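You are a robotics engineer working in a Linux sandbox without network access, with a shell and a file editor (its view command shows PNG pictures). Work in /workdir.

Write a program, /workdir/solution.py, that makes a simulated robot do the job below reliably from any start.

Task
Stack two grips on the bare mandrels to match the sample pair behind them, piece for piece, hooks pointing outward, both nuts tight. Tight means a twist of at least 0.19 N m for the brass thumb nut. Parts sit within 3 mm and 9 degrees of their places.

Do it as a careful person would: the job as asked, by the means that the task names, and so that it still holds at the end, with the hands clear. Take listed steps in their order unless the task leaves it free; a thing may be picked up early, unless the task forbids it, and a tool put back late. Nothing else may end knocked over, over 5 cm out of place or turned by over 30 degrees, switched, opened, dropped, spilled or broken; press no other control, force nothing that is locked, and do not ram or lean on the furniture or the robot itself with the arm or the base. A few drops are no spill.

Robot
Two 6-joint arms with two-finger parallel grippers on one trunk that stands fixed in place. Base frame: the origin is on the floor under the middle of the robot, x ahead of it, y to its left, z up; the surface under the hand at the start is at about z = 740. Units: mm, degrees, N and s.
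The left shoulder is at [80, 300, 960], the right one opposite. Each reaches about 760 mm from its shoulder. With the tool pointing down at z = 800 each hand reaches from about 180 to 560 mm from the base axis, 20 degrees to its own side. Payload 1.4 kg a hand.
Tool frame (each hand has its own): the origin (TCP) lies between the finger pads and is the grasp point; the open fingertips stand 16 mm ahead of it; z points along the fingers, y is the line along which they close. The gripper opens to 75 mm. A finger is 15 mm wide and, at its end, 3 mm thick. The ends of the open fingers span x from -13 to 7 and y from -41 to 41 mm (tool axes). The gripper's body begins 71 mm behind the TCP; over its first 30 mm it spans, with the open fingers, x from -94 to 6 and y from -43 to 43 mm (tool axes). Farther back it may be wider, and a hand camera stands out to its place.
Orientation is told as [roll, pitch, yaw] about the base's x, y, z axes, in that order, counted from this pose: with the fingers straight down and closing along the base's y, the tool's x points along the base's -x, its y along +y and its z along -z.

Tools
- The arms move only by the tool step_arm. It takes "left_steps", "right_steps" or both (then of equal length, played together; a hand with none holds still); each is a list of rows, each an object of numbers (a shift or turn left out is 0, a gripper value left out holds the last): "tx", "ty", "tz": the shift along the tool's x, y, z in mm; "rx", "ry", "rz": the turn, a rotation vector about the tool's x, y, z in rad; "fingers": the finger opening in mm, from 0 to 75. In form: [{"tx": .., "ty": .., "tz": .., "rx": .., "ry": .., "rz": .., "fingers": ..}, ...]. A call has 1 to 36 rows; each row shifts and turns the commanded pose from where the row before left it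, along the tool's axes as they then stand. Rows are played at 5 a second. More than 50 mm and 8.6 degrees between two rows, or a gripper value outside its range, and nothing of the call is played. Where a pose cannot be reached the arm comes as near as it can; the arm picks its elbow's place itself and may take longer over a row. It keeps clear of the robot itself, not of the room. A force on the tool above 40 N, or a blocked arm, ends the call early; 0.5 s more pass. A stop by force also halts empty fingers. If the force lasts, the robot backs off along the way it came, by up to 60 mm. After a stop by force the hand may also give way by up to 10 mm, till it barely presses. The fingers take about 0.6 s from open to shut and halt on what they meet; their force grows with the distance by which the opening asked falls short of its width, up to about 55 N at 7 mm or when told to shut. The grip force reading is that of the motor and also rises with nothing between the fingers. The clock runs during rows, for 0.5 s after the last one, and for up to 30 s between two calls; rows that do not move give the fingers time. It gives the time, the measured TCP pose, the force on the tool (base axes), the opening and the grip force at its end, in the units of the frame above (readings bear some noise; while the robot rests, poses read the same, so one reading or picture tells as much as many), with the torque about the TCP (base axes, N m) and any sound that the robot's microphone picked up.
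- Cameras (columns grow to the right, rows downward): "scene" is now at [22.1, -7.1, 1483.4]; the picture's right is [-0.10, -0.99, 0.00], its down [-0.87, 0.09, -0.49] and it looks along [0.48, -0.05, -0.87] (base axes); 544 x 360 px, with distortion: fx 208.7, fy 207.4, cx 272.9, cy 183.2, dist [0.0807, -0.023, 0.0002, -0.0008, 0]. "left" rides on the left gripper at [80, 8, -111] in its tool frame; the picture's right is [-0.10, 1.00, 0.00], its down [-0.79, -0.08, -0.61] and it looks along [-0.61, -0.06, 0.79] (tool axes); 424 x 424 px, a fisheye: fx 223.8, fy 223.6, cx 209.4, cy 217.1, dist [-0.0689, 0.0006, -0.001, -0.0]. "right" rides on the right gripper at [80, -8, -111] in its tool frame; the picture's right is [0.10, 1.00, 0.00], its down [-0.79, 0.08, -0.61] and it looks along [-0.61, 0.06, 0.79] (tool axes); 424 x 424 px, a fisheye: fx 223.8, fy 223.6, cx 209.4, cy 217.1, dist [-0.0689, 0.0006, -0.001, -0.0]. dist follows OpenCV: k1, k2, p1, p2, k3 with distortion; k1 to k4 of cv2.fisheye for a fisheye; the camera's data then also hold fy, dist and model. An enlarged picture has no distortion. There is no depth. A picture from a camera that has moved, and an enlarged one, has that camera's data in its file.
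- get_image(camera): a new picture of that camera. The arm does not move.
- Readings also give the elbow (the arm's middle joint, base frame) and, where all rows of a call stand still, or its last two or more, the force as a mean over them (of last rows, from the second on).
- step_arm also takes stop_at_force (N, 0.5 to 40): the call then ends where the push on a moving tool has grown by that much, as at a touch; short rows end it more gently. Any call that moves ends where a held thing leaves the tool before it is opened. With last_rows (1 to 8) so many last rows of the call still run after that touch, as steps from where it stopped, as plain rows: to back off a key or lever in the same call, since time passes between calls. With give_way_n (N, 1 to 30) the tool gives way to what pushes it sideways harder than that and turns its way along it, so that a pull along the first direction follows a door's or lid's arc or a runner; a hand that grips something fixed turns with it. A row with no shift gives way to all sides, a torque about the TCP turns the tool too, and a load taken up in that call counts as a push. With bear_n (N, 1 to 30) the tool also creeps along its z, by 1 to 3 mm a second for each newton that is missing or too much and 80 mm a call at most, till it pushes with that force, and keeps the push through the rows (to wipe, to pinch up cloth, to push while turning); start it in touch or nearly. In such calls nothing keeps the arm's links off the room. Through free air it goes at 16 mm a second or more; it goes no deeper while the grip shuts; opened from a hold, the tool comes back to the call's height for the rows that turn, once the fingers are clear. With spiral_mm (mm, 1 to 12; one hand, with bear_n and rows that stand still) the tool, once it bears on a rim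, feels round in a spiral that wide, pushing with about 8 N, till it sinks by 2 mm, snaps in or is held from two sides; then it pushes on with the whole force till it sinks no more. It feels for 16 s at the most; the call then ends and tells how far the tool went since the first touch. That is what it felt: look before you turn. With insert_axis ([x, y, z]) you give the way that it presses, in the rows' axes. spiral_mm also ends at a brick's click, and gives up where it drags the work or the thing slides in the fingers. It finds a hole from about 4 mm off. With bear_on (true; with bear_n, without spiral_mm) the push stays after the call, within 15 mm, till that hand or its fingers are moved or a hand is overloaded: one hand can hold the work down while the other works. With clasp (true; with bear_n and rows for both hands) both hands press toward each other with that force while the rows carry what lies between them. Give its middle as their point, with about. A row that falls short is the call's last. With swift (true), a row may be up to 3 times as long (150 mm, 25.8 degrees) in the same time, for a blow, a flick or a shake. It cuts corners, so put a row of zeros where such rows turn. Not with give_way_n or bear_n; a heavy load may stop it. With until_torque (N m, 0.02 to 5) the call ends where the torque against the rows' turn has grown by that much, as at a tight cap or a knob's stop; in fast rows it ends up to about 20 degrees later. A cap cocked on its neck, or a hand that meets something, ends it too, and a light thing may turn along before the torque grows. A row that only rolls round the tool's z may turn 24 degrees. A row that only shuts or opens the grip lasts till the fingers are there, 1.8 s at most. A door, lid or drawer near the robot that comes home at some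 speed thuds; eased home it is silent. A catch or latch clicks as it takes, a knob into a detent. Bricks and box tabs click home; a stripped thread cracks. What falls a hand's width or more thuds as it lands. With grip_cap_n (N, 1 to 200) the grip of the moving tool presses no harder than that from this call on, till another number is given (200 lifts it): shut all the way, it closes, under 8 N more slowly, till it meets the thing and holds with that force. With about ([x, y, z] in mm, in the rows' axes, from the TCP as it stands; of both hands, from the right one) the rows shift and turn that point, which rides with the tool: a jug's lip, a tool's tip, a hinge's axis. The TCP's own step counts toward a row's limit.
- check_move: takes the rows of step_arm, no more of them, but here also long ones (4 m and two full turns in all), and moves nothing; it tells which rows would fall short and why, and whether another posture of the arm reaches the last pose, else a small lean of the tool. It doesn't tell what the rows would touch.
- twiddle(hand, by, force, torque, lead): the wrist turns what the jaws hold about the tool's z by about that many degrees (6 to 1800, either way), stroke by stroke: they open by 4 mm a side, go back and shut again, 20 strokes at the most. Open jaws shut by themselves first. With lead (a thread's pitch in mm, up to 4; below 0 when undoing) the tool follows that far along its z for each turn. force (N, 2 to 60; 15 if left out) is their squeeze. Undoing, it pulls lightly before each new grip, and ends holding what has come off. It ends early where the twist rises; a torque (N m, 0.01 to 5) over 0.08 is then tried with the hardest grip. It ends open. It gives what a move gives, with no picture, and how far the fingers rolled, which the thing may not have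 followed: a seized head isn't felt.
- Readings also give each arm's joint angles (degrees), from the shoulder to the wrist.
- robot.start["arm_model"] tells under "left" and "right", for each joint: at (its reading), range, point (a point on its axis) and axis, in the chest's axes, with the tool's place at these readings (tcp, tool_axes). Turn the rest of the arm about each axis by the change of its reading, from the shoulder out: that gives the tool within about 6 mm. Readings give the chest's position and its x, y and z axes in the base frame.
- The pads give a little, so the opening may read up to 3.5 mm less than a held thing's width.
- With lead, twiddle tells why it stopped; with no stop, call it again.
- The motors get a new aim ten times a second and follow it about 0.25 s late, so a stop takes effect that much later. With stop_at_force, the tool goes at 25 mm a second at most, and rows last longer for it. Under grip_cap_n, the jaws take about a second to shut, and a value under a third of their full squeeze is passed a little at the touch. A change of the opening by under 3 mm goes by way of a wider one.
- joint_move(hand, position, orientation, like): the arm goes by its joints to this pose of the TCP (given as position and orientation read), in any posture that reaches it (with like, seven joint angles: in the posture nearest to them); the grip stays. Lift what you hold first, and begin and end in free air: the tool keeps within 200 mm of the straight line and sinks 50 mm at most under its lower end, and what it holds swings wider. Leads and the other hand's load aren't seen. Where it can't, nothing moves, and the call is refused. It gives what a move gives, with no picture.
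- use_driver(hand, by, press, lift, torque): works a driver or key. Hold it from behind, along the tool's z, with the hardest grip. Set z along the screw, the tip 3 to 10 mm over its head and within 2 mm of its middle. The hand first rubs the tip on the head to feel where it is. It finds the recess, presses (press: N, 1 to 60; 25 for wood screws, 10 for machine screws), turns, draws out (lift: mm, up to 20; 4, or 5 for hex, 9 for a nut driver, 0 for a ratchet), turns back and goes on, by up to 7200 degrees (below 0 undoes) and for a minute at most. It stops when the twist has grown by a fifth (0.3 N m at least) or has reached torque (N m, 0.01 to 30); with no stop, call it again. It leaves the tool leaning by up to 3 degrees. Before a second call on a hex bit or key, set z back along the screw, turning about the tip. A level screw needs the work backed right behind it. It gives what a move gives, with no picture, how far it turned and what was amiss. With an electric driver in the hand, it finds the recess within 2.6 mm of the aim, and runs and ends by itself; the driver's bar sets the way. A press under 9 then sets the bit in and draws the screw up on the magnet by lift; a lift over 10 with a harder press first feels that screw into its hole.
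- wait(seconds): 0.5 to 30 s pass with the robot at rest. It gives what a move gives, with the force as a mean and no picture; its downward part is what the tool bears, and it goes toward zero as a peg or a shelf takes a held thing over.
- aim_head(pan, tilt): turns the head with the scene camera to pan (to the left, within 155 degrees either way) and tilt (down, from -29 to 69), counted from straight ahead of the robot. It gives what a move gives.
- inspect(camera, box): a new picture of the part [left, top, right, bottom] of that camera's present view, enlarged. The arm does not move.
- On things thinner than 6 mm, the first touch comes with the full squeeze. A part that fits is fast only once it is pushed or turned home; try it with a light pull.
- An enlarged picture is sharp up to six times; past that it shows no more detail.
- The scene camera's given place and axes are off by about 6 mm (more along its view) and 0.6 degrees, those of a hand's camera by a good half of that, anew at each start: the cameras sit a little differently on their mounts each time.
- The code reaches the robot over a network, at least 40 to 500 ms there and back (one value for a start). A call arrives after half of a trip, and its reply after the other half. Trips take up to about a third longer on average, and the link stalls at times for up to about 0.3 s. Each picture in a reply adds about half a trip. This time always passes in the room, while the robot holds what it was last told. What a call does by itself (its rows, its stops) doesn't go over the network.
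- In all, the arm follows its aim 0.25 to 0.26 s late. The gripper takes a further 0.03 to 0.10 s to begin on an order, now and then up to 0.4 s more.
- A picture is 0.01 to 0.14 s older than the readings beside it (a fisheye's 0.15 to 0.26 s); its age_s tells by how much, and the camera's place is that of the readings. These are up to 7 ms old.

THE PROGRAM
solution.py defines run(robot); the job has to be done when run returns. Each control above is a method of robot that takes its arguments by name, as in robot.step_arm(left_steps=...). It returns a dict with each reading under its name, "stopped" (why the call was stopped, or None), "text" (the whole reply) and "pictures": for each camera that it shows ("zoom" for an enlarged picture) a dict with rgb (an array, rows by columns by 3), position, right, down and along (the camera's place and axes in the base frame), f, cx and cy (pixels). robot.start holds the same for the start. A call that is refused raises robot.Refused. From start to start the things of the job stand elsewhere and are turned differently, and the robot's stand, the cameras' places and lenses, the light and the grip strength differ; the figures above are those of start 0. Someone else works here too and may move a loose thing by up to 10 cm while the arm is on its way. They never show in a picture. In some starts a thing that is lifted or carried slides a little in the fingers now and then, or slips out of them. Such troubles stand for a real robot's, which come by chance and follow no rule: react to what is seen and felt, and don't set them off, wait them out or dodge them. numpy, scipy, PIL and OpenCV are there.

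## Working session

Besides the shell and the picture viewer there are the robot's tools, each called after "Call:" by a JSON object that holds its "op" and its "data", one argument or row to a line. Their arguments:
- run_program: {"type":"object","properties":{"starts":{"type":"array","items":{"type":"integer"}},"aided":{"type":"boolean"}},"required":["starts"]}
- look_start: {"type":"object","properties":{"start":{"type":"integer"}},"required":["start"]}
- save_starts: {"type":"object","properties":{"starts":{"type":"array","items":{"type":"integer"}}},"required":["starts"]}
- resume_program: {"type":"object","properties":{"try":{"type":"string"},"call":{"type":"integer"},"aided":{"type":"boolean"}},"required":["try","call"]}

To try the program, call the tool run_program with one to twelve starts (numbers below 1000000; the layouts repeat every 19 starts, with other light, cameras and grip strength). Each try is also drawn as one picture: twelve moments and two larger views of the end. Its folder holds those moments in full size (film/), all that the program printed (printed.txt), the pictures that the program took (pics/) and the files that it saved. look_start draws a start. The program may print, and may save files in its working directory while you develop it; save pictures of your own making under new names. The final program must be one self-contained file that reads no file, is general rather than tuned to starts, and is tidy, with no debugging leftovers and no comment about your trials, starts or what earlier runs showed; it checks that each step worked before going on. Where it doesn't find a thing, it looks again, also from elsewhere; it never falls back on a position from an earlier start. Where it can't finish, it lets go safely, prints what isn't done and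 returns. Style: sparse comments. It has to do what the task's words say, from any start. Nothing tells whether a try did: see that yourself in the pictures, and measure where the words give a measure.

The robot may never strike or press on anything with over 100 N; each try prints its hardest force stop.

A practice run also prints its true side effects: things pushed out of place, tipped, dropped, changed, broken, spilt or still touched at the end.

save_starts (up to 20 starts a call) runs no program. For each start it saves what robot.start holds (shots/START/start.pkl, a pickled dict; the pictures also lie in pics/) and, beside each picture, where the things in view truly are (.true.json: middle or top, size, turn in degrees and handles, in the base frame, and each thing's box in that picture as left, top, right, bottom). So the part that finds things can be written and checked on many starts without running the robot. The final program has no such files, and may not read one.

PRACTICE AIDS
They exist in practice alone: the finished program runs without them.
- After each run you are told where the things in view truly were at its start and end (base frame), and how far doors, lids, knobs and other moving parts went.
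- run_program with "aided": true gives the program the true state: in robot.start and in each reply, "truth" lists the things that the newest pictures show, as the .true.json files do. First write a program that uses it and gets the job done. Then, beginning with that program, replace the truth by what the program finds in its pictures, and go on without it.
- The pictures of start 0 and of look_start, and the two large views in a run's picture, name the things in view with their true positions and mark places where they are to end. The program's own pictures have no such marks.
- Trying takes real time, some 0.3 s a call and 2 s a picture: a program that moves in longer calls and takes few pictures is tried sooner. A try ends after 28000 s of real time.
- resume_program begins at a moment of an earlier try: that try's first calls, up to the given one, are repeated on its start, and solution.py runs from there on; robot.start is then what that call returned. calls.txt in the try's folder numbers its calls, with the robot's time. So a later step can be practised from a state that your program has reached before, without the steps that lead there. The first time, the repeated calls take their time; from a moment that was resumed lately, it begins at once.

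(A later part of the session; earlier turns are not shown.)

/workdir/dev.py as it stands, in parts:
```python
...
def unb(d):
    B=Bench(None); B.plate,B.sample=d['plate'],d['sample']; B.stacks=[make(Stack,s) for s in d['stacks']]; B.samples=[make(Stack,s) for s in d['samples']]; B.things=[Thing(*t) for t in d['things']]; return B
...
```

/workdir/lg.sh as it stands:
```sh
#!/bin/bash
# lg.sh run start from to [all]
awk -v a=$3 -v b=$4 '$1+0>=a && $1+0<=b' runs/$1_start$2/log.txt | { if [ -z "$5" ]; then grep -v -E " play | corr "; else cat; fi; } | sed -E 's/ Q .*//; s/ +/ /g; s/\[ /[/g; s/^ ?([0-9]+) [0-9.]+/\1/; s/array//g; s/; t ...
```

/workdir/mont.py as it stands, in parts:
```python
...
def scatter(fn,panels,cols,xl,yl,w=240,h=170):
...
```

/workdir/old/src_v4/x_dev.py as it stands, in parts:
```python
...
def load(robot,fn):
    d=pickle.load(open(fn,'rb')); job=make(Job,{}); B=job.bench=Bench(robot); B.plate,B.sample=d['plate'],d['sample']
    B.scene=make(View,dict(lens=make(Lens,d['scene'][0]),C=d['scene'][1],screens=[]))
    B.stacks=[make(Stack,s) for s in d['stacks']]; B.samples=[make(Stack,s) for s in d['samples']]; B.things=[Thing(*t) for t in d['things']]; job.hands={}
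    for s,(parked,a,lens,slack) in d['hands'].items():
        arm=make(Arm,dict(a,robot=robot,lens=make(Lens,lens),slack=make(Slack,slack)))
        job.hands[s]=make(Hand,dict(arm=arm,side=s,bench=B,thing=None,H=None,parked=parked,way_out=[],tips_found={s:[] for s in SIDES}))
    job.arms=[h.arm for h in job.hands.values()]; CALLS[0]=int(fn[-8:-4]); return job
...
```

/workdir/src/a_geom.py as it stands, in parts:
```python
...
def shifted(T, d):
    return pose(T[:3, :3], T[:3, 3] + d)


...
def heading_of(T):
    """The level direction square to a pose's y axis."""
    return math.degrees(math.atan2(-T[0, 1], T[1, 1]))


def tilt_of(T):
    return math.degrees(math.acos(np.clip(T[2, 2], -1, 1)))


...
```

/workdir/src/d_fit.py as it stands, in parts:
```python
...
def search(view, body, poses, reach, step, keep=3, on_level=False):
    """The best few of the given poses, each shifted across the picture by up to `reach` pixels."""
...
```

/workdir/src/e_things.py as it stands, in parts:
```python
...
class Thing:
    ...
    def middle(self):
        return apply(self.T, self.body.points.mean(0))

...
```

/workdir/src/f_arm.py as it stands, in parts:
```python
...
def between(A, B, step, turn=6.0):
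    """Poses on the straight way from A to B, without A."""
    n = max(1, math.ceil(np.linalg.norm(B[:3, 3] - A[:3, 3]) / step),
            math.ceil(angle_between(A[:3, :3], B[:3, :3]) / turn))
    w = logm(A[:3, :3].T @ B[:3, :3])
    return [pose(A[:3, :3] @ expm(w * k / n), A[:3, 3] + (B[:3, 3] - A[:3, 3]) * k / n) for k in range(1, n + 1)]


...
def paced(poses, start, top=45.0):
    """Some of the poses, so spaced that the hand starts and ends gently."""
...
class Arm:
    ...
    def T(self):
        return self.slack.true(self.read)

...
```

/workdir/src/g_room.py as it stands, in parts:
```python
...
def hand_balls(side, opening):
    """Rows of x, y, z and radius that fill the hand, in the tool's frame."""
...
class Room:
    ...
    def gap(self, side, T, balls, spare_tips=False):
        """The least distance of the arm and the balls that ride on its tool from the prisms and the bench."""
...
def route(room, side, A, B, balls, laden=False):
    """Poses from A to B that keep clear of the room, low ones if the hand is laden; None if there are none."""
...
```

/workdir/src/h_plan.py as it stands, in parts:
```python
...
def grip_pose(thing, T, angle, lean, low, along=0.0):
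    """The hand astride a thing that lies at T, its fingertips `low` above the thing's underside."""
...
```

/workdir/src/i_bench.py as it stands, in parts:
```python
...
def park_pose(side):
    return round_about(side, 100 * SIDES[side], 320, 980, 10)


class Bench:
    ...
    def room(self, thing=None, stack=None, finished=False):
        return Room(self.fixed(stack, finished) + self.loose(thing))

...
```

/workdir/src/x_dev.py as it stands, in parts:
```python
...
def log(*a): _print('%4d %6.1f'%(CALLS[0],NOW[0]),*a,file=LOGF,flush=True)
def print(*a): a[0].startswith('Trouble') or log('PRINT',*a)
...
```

```bash
cd /workdir && W=150 ./lg.sh 032 53 190 198 all | grep -E "play|corr" | cut -c1-125; grep -E "^ (194|197) .* play" runs/032_start53/log.txt | sed 's/.* Q/Q/'; W=150 ./lg.sh 032 53 484 501 all | grep -E "play|corr" | cut -c1-125;  W=200 ./lg.sh 032 53 735 1110 | grep -E "PICK|TROUBLE|DRAG|put at|threaded" | cut -c1-110; python3 mont.py v/a.png 4 0.6 runs/032_start53/d0{044,045,142,171}.jpg
```

```text
190 play r 16 T [289.1 -409. 813.6] lag [-0.3 -2.2 1. ] [-0.5 -0.6 0.2] F [2.9 -2.9 -1.1] Mz 0.04 w 56.2
192 play r 4 T [293. -408.5 772.2] lag [0.3 -0.2 2.3] [-0.3 -0. 0.3] F [1.1 0.3 0.6] Mz 0.04 w 56.2
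192 corr [1.7 -0.3 -0.7]
194 play r 1 T [291.1 -408.9 769.8] lag [-0.6 -0. 2.3] [-0.1 0.3 0.1] F [-1.2 0.9 0.7] Mz -0.04 w 56.2
194 corr [-0.9 0.4 -0. ]
195 play r 4 T [291.5 -408.5 762.6] lag [0.4 0.8 7.8] [0.4 0.4 -0.2] F [-3.4 2. 5.7] Mz 0.02 w 56.2
195 corr [-0.6 0.7 4.8]
196 play r 1 T [291.4 -408.6 762.8] lag [3.5 -0. 9.5] [0.1 -0.3 -0.1] F [3.6 -2.8 3.2] Mz 0.03 w 56.2
196 corr [-0.6 0.6 5. ]
197 play r 1 T [291.2 -409. 762.7] lag [3.3 -0.1 9.5] [0. -0.3 -0.1] F [3. -1. 5.1] Mz 0.08 w 56.2
197 corr [-0.9 0.2 4.9]
198 play r 1 T [291.2 -409. 762.7] lag [3.3 -0.1 9.5] [0.1 -0.2 -0.1] F [2.8 -1.1 5. ] Mz 0.08 w 55.7
198 corr [-0.9 0.2 4.9]
Q -32.84 51.44 95.70 61.66 85.50 10.46 -32.90 51.70 95.74 61.18 85.26 10.34
Q -32.74 52.56 95.54 60.74 85.69 10.47 -32.92 53.78 96.09 59.19 85.96 10.35
484 play r 1 T [498.8 -29.4 788.2] lag [1.4 0.9 5.1] [0.4 -0.2 -0.1] F [-0.5 -0.4 0.2] Mz -0.03 w 43.9
484 corr [1.9 -1.1 -0.1]
485 play r 1 T [496.5 -28.2 788.1] lag [0.5 0.4 2.8] [0.4 -0.1 -0.1] F [-7.4 -2.9 0.4] Mz -0.03 w 43.9
485 corr [-0.3 0.1 -0.3]
486 play r 3 T [500.9 -26.3 785.7] lag [5.3 2.5 14. ] [0.9 -1.1 -0.2] F [-0.3 -1.3 2.6] Mz 0.00 w 43.8
486 corr [4.1 2. 9.3]
487 play r 2 T [500.3 -24.4 784.8] lag [6.2 5. 17. ] [1.6 -1.3 -0.1] F [-7.8 -3.2 4.4] Mz 0.05 w 43.8
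487 corr [3.5 3.9 8.4]
488 play r 2 T [501.4 -27.3 784.9] lag [8.7 6.1 17.6] [2.1 -1.7 -0. ] F [-4.2 -0.4 4.2] Mz -0.06 w 43.9
488 corr [4.6 1. 8.6]
489 play r 2 T [500.1 -24.9 784.6] lag [6.8 5.3 17.1] [1.9 -1.3 -0. ] F [-9.4 -3.6 3.9] Mz 0.02 w 44.2
489 corr [3.3 3.4 8.3]
490 play r 2 T [500.4 -25. 785. ] lag [7.1 5.2 17.5] [1.9 -1.3 -0.1] F [-1.7 -1.5 3.5] Mz 0.01 w 44.2
491 play r 2 T [500.6 -25.4 784.7] lag [7.3 4.8 17.2] [1.7 -1.4 -0.1] F [-2.7 -2.2 3. ] Mz -0.01 w 62.0
492 play r 4 T [495.2 -29.4 806.7] lag [-1.6 -1.1 -6.4] [0. 0.6 0.1] F [-1. -0.4 -1.9] Mz 0.06 w 62.0
494 play r 53 T [6.1 -615.6 976.5] lag [1.7 -0.5 -3.6] [0.3 -0.5 0.5] F [0. -2.4 0.8] Mz -0.01 w 62.0
501 play r 30 T [490.6 -125.4 823.5] lag [33.9 -65.8 10.9] [-5.9 -3.7 -12.4] F [-4.7 -19.3 11.1] Mz 0.39 w 32.6
740 PICK right steel ferrule [279.2 -396.4] 47 TUMBLE ((0, 0, -1), 180, -10, 0) 10 way (([0., 0., 12.]), ([0. 
756 put at [525.8 -316.8] tilt 0 False
756 PICK right steel ferrule [525.8 -316.8] 31 (0, 30, 4.5, 0) 10 way (([0., 0., 12.]), ([0. , 0. , 39.4]))
801 threaded True
801 PICK right red ring [378.6 -242.3] 19 (0, 30, 3.0, 0) 10 way (([0., 0., 12.]), ([0. , 0. , 32.9]))
836 threaded True
836 PICK right pale short block [406.6 -31.8] 52 (0, 30, 7.0, 0) 10 way (([0., 0., 12.]), ([0. , 0. , 48.9]))
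852 TROUBLE injected
866 PICK left pale short block [370.9 136.7] 136 (180, 20, 7.0, 0) 10 way (([0., 0., 12.]), ([0. , 0. , 48.7])
881 put at [314.6 -36. ] tilt 0 True
882 PICK right pale short block [314.6 -36. ] 90 (0, 30, 7.0, 0) 10 way (([0., 0., 12.]), ([0. , 0. , 48.9]))
1002 threaded True
1003 PICK left black ring [429.9 45.4] 85 TUMBLE ((0, 0, -1), 0, 40, 0) 10 way (([0., 0., 12.]), ([0. , 0. , 4
1006 DRAG right black ring [437.3 50.3 779.2] [376.6 15.3 779.2]
1015 PICK left black ring [371. 10.7] 84 TUMBLE ((0, 0, -1), 0, 30, 0) 10 way (([0., 0., 12.]), ([0. , 0. , 48
1017 PICK left black ring [342.6 25.1] -63 TUMBLE ((0, 0, -1), 180, 10, 0) 10 way (([0., 0., 12.]), ([0. , 0. 
1021 TROUBLE the black ring is not where it was
1033 PICK left black ring [418.2 42.3] 83 (270, 25, 3.0, 0) 10 way (([-5.6, 0.6, 12. ]), ([-15.2, 1.7, 32.8]))
1047 put at [350. -37.4] tilt 0 True
1048 PICK right black ring [350. -37.4] 30 (0, 30, 3.0, 0) 10 way (([0., 0., 12.]), ([0. , 0. , 32.9]))
1092 threaded True
1092 PICK right pale short block [204. -262.1] 167 TUMBLE ((0, 0, -1), 180, -40, -5) 5 way (([2.3, 9.8, 12. ])
1095 DRAG left pale short block [210.7 -252.3 787.8] [245.7 -191.7 787.8]
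1102 PICK left pale short block [238.8 -208.5] 171 TUMBLE ((0, 0, -1), 0, 50, 0) 10 way (([0., 0., 12.]), ([0.
1104 TROUBLE the pale short block is not where it was
```

View /workdir/v/a.png

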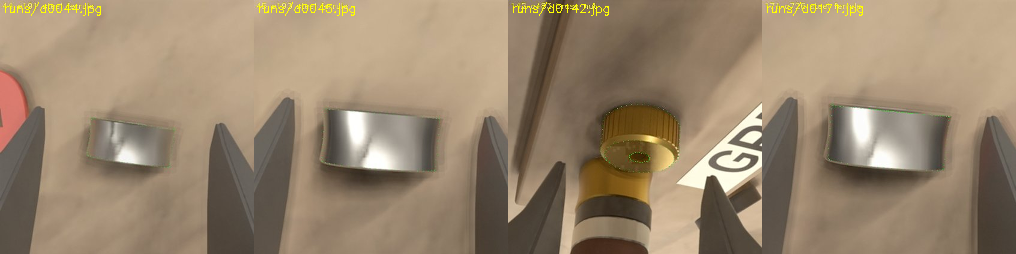

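```bash
cd /workdir && cat > k48.py <<'EOF'
exec(open('dev.py').read())
B=unb(pickle.load(open('runs/032_start53/k0500_step.pkl','rb'))['bench']); t=min(B.things,key=lambda t:np.linalg.norm(t.middle[:2]-[495,-22]))
G=shifted(grip_pose(t,t.T,45,51,3.5),[-33.4,-33.6,38.4]); balls=hand_balls('right',62); room=B.room(); A=park_pose('right')
print([s.foot[:2,3] for s in B.stacks],'goal gap',room.gap('right',G,balls),room.gap('right',G,hand_balls('right',34)))
P=route(room,'right',A,G,balls); Q=paced(P,A)
for a,b in list(zip(Q,Q[1:]))[-9:]:
    print(b[:3,3],'h %.0f lean %.0f'%(heading_of(b),180-tilt_of(b)),[round(room.gap('right',X,hand_balls('right',w))) for w in (62,34) for X in between(a,b,8)])
EOF
python3 k48.py
```

```text
[array([491.17,  22.75]), array([491.2 , -97.25])] goal gap -6.899171585097763 4.89226947242501
[ 510.96 -288.24  835.06] h 12 lean 42 [81, 80, 79, 78, 77, 81, 80, 79, 79, 78]
[ 511.16 -249.21  830.65] h 18 lean 43 [76, 75, 75, 74, 73, 77, 76, 75, 74, 73]
[ 507.65 -210.11  826.52] h 23 lean 45 [72, 72, 70, 65, 60, 73, 72, 71, 70, 67]
[ 500.42 -171.33  822.69] h 29 lean 46 [52, 45, 38, 30, 23, 62, 58, 50, 43, 35]
[ 489.52 -133.24  819.16] h 34 lean 48 [17, 11, 7, 2, 3, 28, 21, 14, 8, 4]
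[ 482.72 -114.57  817.51] h 37 lean 49 [6, 10, 16, -1, 1, 3]
[475.03 -96.21 815.94] h 40 lean 49 [23, 20, 13, 9, 6, -1]
[466.47 -78.2  814.44] h 42 lean 50 [7, 0, -5, -4, -8, -7]
[457.06 -60.59 813.02] h 45 lean 51 [-8, -11, -7, -4, 0, 5]
```

```bash
cd /workdir && W=150 ./lg.sh 032 53 0 2000 | grep -E "THREAD|MISS|threaded|caught" | awk '/THREAD/{printf "\n%s %s %s %s %s:",$1,$3,$4,$5,$6} /MISS/{printf " M"} /caught/{printf " %s %s %s",$3,$4,$5}'; echo; W=150 ./lg.sh 032 53 1195 1235 | grep -v "take up" | cut -c1-110
```

```text
49 brass ferrule left :
91 brass ferrule left : True [1.4 0.4
137 steel ferrule right :
177 black ring left :
236 black ring left : True [-2.2 0.3
257 white ring left : True [-1.8 0.6
282 dark long block left: True [0.2 1.8
323 white ring left : M True [-2.3 0.3
376 black ring left : True [-2.9 0.3
416 dark pommel left : True [-1.1 -1.3
442 brass ring left : True [-0.3 -0.1
466 brass nut left :
542 brass nut left : M M M M True [-1.9 0.1
766 steel ferrule right : M M True [-1.3 -0.4
809 red ring right : M True [-0.1 -0.6
849 pale short block right:
894 pale short block right: M M M M M M M M M True [1.2 -0.1
1059 black ring right : M M True [-0.2 -0.1
1152 pale short block right: M M M M M M M M M M False [-1.4 -2.1
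1275 pale short block right: M M M M M M True [-0.2 -1.4
1385 red ring right : M M M True [-1.9 -1.7
1462 pale pommel right : M M M M M M M M M M False [-1.7 -1.6
1579 pale pommel right :
1623 pale pommel right : M M M M M M M True [-1.7 -0.4
1721 brass nut right : M False [-0.8 -4.
1748 brass nut right : M M M M M M M True [0.6 -0.5
1195 MISS [-2.4 -2.3]
1195 aside [-1.2 0.2]
1197 held 0.58 moved [1. 0.4 0.6 -0. 0. 0.1] d0338
1198 fixture True 0.53 off [0.2 -1.3 1.5 -0.4 -0.1 0.2] ['d0339', 'd0340']
1205 MISS [-1.1 -2.1]
1205 aside [-1.2 0.5]
1207 held 0.57 moved [-0.9 -0. -0.7 0. 0.2 0.2] d0341
1208 fixture True 0.51 off [-0.2 -0.8 1. -0.4 -0.2 0.2] ['d0342', 'd0343']
1215 MISS [-1.2 -1.9]
1215 aside [-1.2 0.5]
1217 held 0.57 moved [-0.2 -0.3 0.2 -0. 0.1 -0.1] d0344
1218 fixture True 0.51 off [1.2 -2.5 0.9 -0.4 -0.1 -0.2] ['d0345', 'd0346']
1225 MISS [-0.7 -2.4]
1225 aside [-1.2 0.8]
1227 held 0.55 moved [-0.1 -0.2 0.1 -0. 0. -0.1] d0347
1228 fixture True 0.51 off [-0.6 -0.2 1.4 -0.3 0. 0.1] ['d0348', 'd0349']
1235 MISS [-2.4 -2.2]
1235 aside [-1.2 0.8]
```

```bash
cd /workdir && W=150 ./lg.sh 032 53 1196 1225 all | cut -c1-125; grep -E "^12(0[3-5]|1[3-5]) .* play" runs/032_start53/log.txt | sed 's/.* Q/Q/'; python3 mont.py v/a.png 3 0.8 runs/032_start53/d03{41,42,43}.jpg
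```

```text
1196 play r 3 T [488.4 -101.7 926.4] lag [-3.1 1.4 -1.6] [0.4 0.1 -0. ] F [-9.7 -2.3 -3.2] Mz -0.06 w 29.0
1196 corr [-2.5 -0.5 -6.1]
1197 held 0.58 moved [1. 0.4 0.6 -0. 0. 0.1] d0338
1198 fixture True 0.53 off [0.2 -1.3 1.5 -0.4 -0.1 0.2] ['d0339', 'd0340']
1199 play r 2 T [490.7 -101.7 921.9] lag [-4.3 1.5 -1.2] [0. 0.5 -0. ] F [-0.7 -0.2 0.2] Mz -0.01 w 29.0
1199 corr [-0.6 0.5 -4. ]
1200 play r 1 T [490.1 -101.9 923.3] lag [-2.9 1.5 -8.3] [-0.5 0.6 -0. ] F [2.3 0.3 -0.5] Mz -0.01 w 29.0
1200 corr [-1.2 0.4 -2.6]
1201 play r 1 T [488.5 -103.3 922.4] lag [-3.8 1.3 -3.1] [-0.2 0.3 0.1] F [-5.4 -0.9 -2.3] Mz -0.02 w 29.0
1201 corr [-2.8 -1.1 -3.4]
1202 play r 1 T [488.2 -101.9 922.2] lag [-2.9 0.5 -1.8] [0.1 0.2 0.1] F [-1.3 0.2 -0.8] Mz -0.01 w 29.0
1202 corr [-3.1 0.4 -3.6]
1203 play r 1 T [488.5 -102. 921.4] lag [-2.7 0.4 -3. ] [-0.2 -0. -0. ] F [1.7 0.6 0.2] Mz 0.02 w 29.0
1203 corr [-2.8 0.3 -4.4]
1204 play r 1 T [488.8 -103. 920.8] lag [-2.7 0.3 -2.4] [-0.2 -0.2 0.1] F [1.5 0.6 1.4] Mz -0.03 w 29.0
1204 corr [-2.5 -0.7 -5. ]
1205 play r 4 T [489.1 -102.6 919.6] lag [-2.4 0.8 15.9] [0.3 -0.1 -0.1] F [-0.4 -1. 7.4] Mz -0.04 w 29.0
1205 corr [-2.2 -0.3 9.8]
1205 MISS [-1.1 -2.1]
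1205 aside [-1.2 0.5]
1206 play r 3 T [489.2 -100.6 925.4] lag [-2.1 1.8 -1.9] [0.3 0.3 0.1] F [-1.3 -1.3 -1.2] Mz 0.01 w 29.0
1206 corr [-2.3 1.7 -6.4]
1207 held 0.57 moved [-0.9 -0. -0.7 0. 0.2 0.2] d0341
1208 fixture True 0.51 off [-0.2 -0.8 1. -0.4 -0.2 0.2] ['d0342', 'd0343']
1209 play r 1 T [488. -101.5 921.9] lag [-3.6 0.3 -6.9] [-0.6 0.5 0.2] F [5.9 0.4 1. ] Mz 0.05 w 29.0
1209 corr [-3.4 -0. -4.6]
1210 play r 1 T [488.1 -101.9 922.5] lag [-3.6 1.1 -3.7] [-0.2 0.1 0.5] F [-8.8 -1.4 -3.2] Mz -0.01 w 29.0
1210 corr [-3.4 -0.5 -4. ]
1211 play r 1 T [489.1 -103.3 923.1] lag [-3.1 1.5 -1.5] [0.1 -0.1 0.2] F [0.3 -0.2 0.2] Mz -0.02 w 29.0
1211 corr [-2.3 -1.9 -3.5]
1212 play r 1 T [488. -99.5 922.3] lag [-2.5 0.3 -1.6] [-0.1 0.1 0.1] F [7.8 1.3 1.7] Mz 0.04 w 29.0
1212 corr [-3.5 1.9 -4.2]
1213 play r 1 T [489. -100. 923.5] lag [-3.7 3.5 -8.1] [-0.1 0.9 0.3] F [10.4 2.2 1.8] Mz 0.08 w 29.0
1213 corr [-2.5 1.4 -3. ]
1214 play r 1 T [489.2 -102.1 923.6] lag [-3.7 1.6 -8.5] [-0.4 0.8 0.2] F [-1.6 -0.2 -1.4] Mz -0.06 w 29.0
1214 corr [-2.3 -0.7 -2.9]
1215 play r 5 T [488.9 -101.6 919.6] lag [-4.2 4.1 13.5] [0.8 -0.5 0.4] F [-7.6 -2.3 3.3] Mz 0.00 w 29.0
1215 corr [-2.5 -0.2 9.1]
1215 MISS [-1.2 -1.9]
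1215 aside [-1.2 0.5]
1216 play r 3 T [489.7 -103.9 925.2] lag [-3.5 2.4 -2.7] [0.2 0.1 0.1] F [-4. -0.9 -1.3] Mz 0.05 w 29.0
1216 corr [-1.8 -2.5 -7.4]
1217 held 0.57 moved [-0.2 -0.3 0.2 -0. 0.1 -0.1] d0344
1218 fixture True 0.51 off [1.2 -2.5 0.9 -0.4 -0.1 -0.2] ['d0345', 'd0346']
1219 play r 2 T [491.2 -99.9 921.3] lag [-2.1 -1.1 -2.5] [-0.2 0. 0.2] F [7.9 2.1 1.1] Mz -0.05 w 29.0
1219 corr [0.1 1.4 -5. ]
1220 play r 1 T [488.8 -102.1 923.1] lag [-3. 0.9 -8.3] [0.1 0.6 0.4] F [10.9 2.4 0.6] Mz 0.07 w 29.0
1220 corr [-2.3 -0.8 -3.2]
1221 play r 1 T [487.9 -102.9 921.4] lag [-3.5 0.3 -4. ] [-0.1 0.1 0.1] F [0.6 0.3 0.9] Mz 0.03 w 29.0
1221 corr [-3.3 -1.6 -4.8]
1222 play r 2 T [487. -100.8 920.8] lag [-4.2 1.1 -2.9] [-0.2 0.2 0.4] F [-8.1 -2.6 -2.4] Mz 0.05 w 29.0
1222 corr [-4.1 0.5 -5.5]
1223 play r 2 T [487.3 -101.6 920.9] lag [-4.6 3.3 -2.2] [0.2 0.2 0.6] F [-7.6 -2. -1.9] Mz 0.06 w 29.0
1223 corr [-3.8 -0.3 -5.4]
1224 play r 2 T [488.3 -103.3 921.4] lag [-3.9 2.1 -1.8] [0.2 0.2 0.5] F [-7.8 -1.7 -2. ] Mz -0.02 w 29.0
1224 corr [-2.8 -2. -4.9]
1225 play r 4 T [488.3 -101.9 919.7] lag [-2.2 -0.5 14.7] [0.6 -0.3 -0.1] F [0.6 -1.4 9. ] Mz -0.02 w 29.0
1225 corr [-2.9 -0.6 9.4]
1225 MISS [-0.7 -2.4]
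1225 aside [-1.2 0.8]
Q 18.17 39.24 65.77 64.05 61.24 -67.77 17.94 39.91 64.00 65.22 61.00 -68.03
Q 18.04 39.26 65.86 64.01 61.22 -67.92 17.82 40.06 64.02 65.21 60.99 -68.03
Q 17.91 39.12 66.47 63.28 60.77 -67.74 17.82 40.25 68.13 60.89 61.00 -68.04
Q 18.42 39.25 65.27 64.25 61.35 -67.51 17.94 38.93 64.02 65.08 61.52 -67.73
Q 18.07 39.20 65.37 64.34 61.08 -67.61 17.68 38.94 64.02 65.09 60.88 -67.73
Q 18.12 38.16 68.12 61.65 61.00 -67.52 17.68 39.85 68.18 60.73 61.53 -67.74
```

View /workdir/v/a.png

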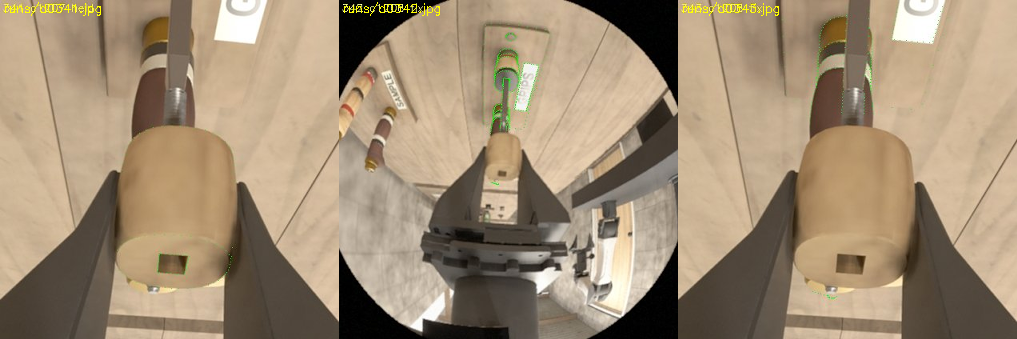

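```bash
cd /workdir && cat > k49.py <<'EOF'
import re,sys,numpy as np,glob
np.set_printoptions(precision=2,suppress=True,linewidth=200)
for run in sys.argv[1:]:
  for side in 'lr':
    rows=[]
    for l in open('runs/%s/log.txt'%run):
        if ' play %s '%side in l:
            q=np.array(l.split(' Q ')[1].split(),float); z=float(re.search(r' T \[(.*?)\]',l).group(1).split()[2])
            if z>905: rows.append([int(l[:4]),*(q[:6]-q[6:])])
    rows=np.array(rows); print(run,side,' | '.join('%d: %s'%(c[0,0],' '.join('%.1f'%v for v in np.median(c[:,2:5],0))) for c in np.array_split(rows,7)))
EOF
python3 k49.py 032_start5{0,1,2,3,4,5}; grep -c . runs/032_start53/calls.txt; grep -n joint_move runs/032_start53/calls.txt | tr '\n' ' '
```

```text
032_start50 l 17: 0.0 0.3 -0.0 | 164: -0.0 0.0 0.0 | 555: -0.2 0.2 0.2 | 732: -0.2 0.3 -0.0 | 765: -0.3 0.3 -0.1 | 798: -0.2 0.3 0.0 | 844: 0.1 0.0 -0.1
032_start50 r 24: -0.2 0.3 -0.2 | 393: 0.3 -0.4 0.2 | 489: -0.1 0.3 -0.1 | 538: -0.1 0.1 -0.1 | 616: 0.4 -0.1 0.1 | 718: 0.3 -0.2 0.2 | 888: 0.1 -0.1 0.1
032_start51 l 15: 0.0 0.2 0.0 | 539: 0.1 -0.1 0.2 | 673: -0.1 0.2 -0.1 | 931: -0.4 0.4 -0.1 | 1006: -0.7 1.0 -0.7 | 1039: -0.9 1.2 -0.8 | 1080: 0.1 -0.4 0.4
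032_start51 r 22: -0.2 0.3 -0.0 | 155: -0.2 0.2 -0.0 | 258: -0.2 0.3 -0.2 | 337: -0.1 0.1 -0.3 | 367: -0.2 0.1 -0.2 | 401: -0.2 0.2 -0.2 | 430: -0.1 0.3 0.1
032_start52 l 15: 0.1 -0.1 0.0 | 245: -0.0 0.1 0.1 | 442: 0.3 0.1 0.2 | 552: -0.5 0.5 -0.2 | 590: -0.7 1.1 -0.7 | 624: -0.2 0.1 -0.1 | 673: 0.2 -0.4 0.6
032_start52 r 22: 0.1 0.3 0.1 | 354: -0.5 0.5 0.2 | 894: -0.4 0.6 0.2 | 1017: -0.4 0.4 -0.6 | 1053: -0.7 1.3 -1.2 | 1088: -0.6 0.9 -1.2 | 1131: 0.1 -0.2 0.2
032_start53 l 15: -0.1 0.1 0.1 | 248: -0.2 0.0 0.0 | 551: 0.5 -0.4 0.6 | 591: -0.2 0.1 -0.0 | 625: -0.1 -0.1 -0.1 | 657: -0.3 0.2 -0.1 | 696: 0.0 -0.2 0.3
032_start53 r 22: -0.2 0.8 -0.4 | 895: -0.7 1.5 -0.9 | 1080: -0.6 1.4 -0.8 | 1286: -0.7 1.4 -0.8 | 1480: -0.8 1.6 -0.9 | 1660: -0.4 0.5 -0.2 | 1820: -0.3 0.3 -0.3
032_start54 l 15: -0.1 0.4 -0.3 | 312: -0.2 0.5 -0.3 | 673: -0.7 1.3 -1.0 | 730: -0.2 0.3 -0.3 | 794: -0.0 0.1 0.2 | 1003: -0.4 0.4 -0.3 | 1062: -0.1 -0.0 -0.0
032_start54 r 22: -0.0 0.0 -0.0 | 349: 0.0 0.1 0.1 | 395: 0.6 -1.0 0.7 | 424: -0.0 -0.0 -0.2 | 552: 0.6 -0.1 0.3 | 646: 0.4 -0.4 0.7 | 658: 0.2 0.1 -0.1
032_start55 l 15: 0.1 -0.0 0.1 | 222: -0.2 0.1 -0.0 | 660: -0.2 0.2 -0.1 | 809: 0.1 0.4 -0.1 | 878: 0.1 0.1 -0.3 | 904: 0.0 0.1 -0.0 | 936: -0.0 -0.2 0.4
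032_start55 r 22: 0.3 -0.0 -0.0 | 370: -0.1 0.4 -0.1 | 463: 0.5 0.2 0.1 | 492: -0.4 0.5 -0.6 | 518: -0.2 0.3 -0.4 | 541: -0.4 0.6 -0.5 | 569: 0.0 0.2 0.1
1931
2:2 2.8 s joint_move 4:4 6.2 s joint_move 504:504 1130.4 s joint_move 720:720 1572.7 s joint_move 1722:1722 3277.7 s joint_move 1928:1928 3659.4 s joint_move 
```

```bash
cd /workdir && cat > k50.py <<'EOF'
import re,sys,numpy as np,cv2
from mont import scatter
P=[]
for run,side in (('032_start53','r'),('032_start52','r'),('032_start51','l')):
    rows=[]
    for l in open('runs/%s/log.txt'%run):
        if ' play %s '%side in l:
            q=np.array(l.split(' Q ')[1].split(),float); T=np.array(re.search(r' T \[(.*?)\]',l).group(1).split(),float)
            rows.append([int(l[:4]),*(q[:6]-q[6:]),0 if abs(T[1])>590 else 1 if T[2]>880 else 2,q[2],q[5],q[4]])
    r=np.array(rows); P.append((r[:,0],r[:,3],r[:,7],run+side+' elbow lag vs call')); P.append((r[:,9]*8+1000,r[:,3],r[:,7],'vs roll'))
scatter('v/a.png',P,2,(0,2000),(-2.5,2.5),520,220)
EOF
python3 k50.py
```

```text
(no output)
```

View /workdir/v/a.png

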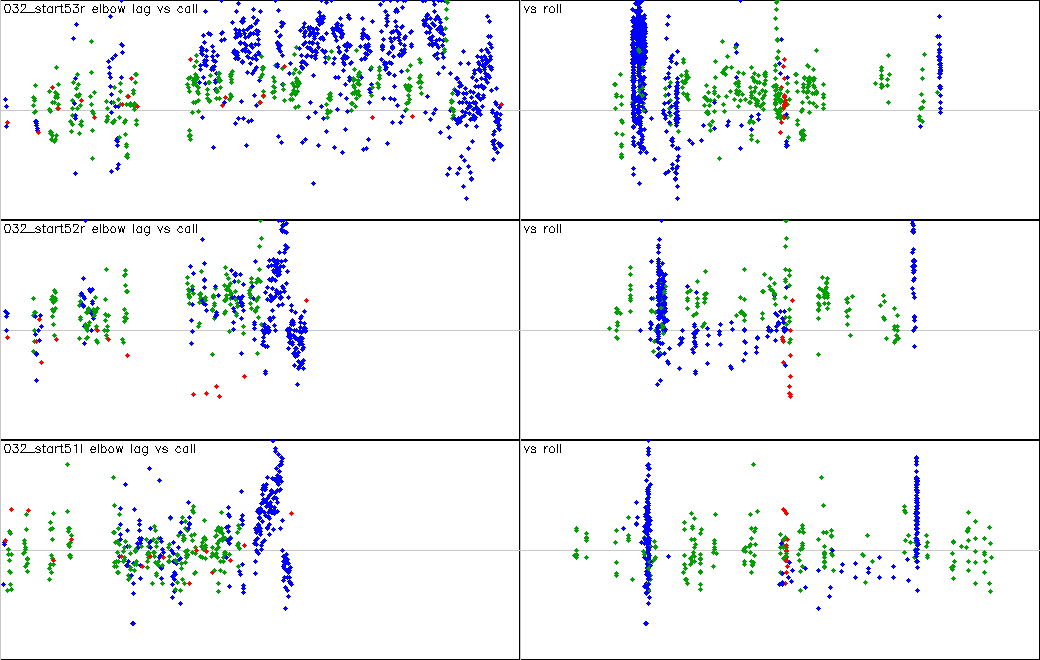

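```bash
cd /workdir && grep -B1 " stroke " runs/032_start51/log.txt | grep play | awk 'NR>18' | cut -c1-95 | awk 'NR%2'; grep -h "stopped in" runs/032_start5[12]/log.txt | cut -c1-330 | sort -u -k6 | head -4; ls runs/032_start51 | grep -v -E "^[dk][0-9]"; sed -n '1030,1032p' runs/032_start51/calls.txt
```

```text
 993 2074.3       play l 16 T [488.3  67.8 913.7] lag [-0.2  1.4  2.7] [-0.2 -0.1 -0.2] F [-7.1
1003 2097.5       play l 16 T [489.1  67.6 912.9] lag [0.6 1.1 2.6] [-0.2 -0.2 -0.1] F [-0.2  1
1013 2120.6       play l 16 T [488.2  67.9 911.4] lag [-0.3  1.4  1.8] [-0.3 -0.2  0.1] F [-6.8
1022 2143.5       play l 16 T [487.6  68.3 911.1] lag [-0.9  1.8  2.1] [-0.2 -0.3  0.1] F [-6.2
1035 2169.1       play l 16 T [489.8  69.4 910.8] lag [1.3 3.  2.5] [-0.4 -0.4  0.1] F [-8.7  7
1046 2193.3       play l 16 T [489.3  66.7 910.1] lag [0.8 0.2 2.4] [-0.9 -0.5  0.1] F [ 3.2 -2
1056 2217.0       play l 16 T [489.4  69.1 909.3] lag [0.9 2.6 2.3] [-0.8 -0.3  0.2] F [ 7.6 -5
1067 2241.4       play l 16 T [489.6  68.8 909.6] lag [1.1 2.3 3.3] [-0.7 -0.4  0.4] F [ 6.5 -4
1080 2267.5       play l 16 T [489.1  68.7 907.9] lag [0.5 2.3 2.1] [-0.9 -0.3  0.4] F [ 2.3 -0
 186  593.7 TROUBLE the left arm stopped: stopped in row 3 (left hand): the force on the tool passed its limit at 40 N (the readings are from after the stop); the commanded pose is now the measured one
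1132 2704.2    !! None stopped in row 1 (right hand): the held thing left the tool; the commanded pose is now the measured one
 402  831.6    !! None stopped in row 17 (right hand): the torque grew by the amount asked; the commanded pose is now the measured one
 641 1647.1    !! None stopped in row 19 (left hand): the torque grew by the amount asked; the commanded pose is now the measured one
calls.txt
film
film.png
log.txt
pics
printed.txt
solution.py
1030 2157.8 s step_arm
1031 2158.6 s step_arm
1032 2159.9 s step_arm
```

```bash
cd /workdir && ls && wc -l src/*.py && cat mk.sh
```

```text
__pycache__
cams005.pkl
col.pkl
dev.py
ed.py
fake.py
fing.pkl
fing2.pkl
k0.py
k1.py
k10.py
k11.py
k12.py
k13.py
k14.py
k15.py
k16.py
k17.py
k18.py
k19.py
k2.py
k20.py
k21.py
k22.py
k23.py
k24.py
k25.py
k26.py
k27.py
k28.py
k29.py
k3.py
k30.py
k31.py
k32.py
k4.py
k40.py
k41.py
k42.py
k43.py
k44.py
k45.py
k46.py
k47.py
k48.py
k49.py
k5.py
k50.py
k6.py
k7.py
k8.py
k9.py
lg.sh
mk.sh
mont.py
old
pics
runs
shots
smoke.py
solution.py
src
start0
summ.py
v
   152 src/a_geom.py
    37 src/b_cam.py
   156 src/c_shape.py
   210 src/d_fit.py
    68 src/e_scene.py
   214 src/e_things.py
   230 src/f_arm.py
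   140 src/g_room.py
   330 src/h_plan.py
   174 src/i_bench.py
   309 src/j_hand.py
   162 src/k_job.py
    33 src/x_base.py
    25 src/x_cal.py
    15 src/x_chk.py
    37 src/x_close.py
   110 src/x_dev.py
    58 src/x_drop.py
    58 src/x_exp.py
    34 src/x_four.py
    23 src/x_fric.py
     7 src/x_go.py
    23 src/x_grip.py
     9 src/x_hand.py
    95 src/x_lib.py
    26 src/x_log.py
    21 src/x_nut.py
   117 src/x_one.py
    11 src/x_run.py
    13 src/x_slip.py
    23 src/x_survey.py
    18 src/x_t2.py
    39 src/x_three.py
    13 src/x_tq.py
    43 src/x_two.py
    13 src/x_wrist.py
  3046 total
#!/bin/bash
cd /workdir; cat src/[a-w]_*.py $(for f in "$@"; do echo src/x_$f.py; done) > solution.py; python3 -m py_compile solution.py && wc -l solution.py
python3 smoke.py
```

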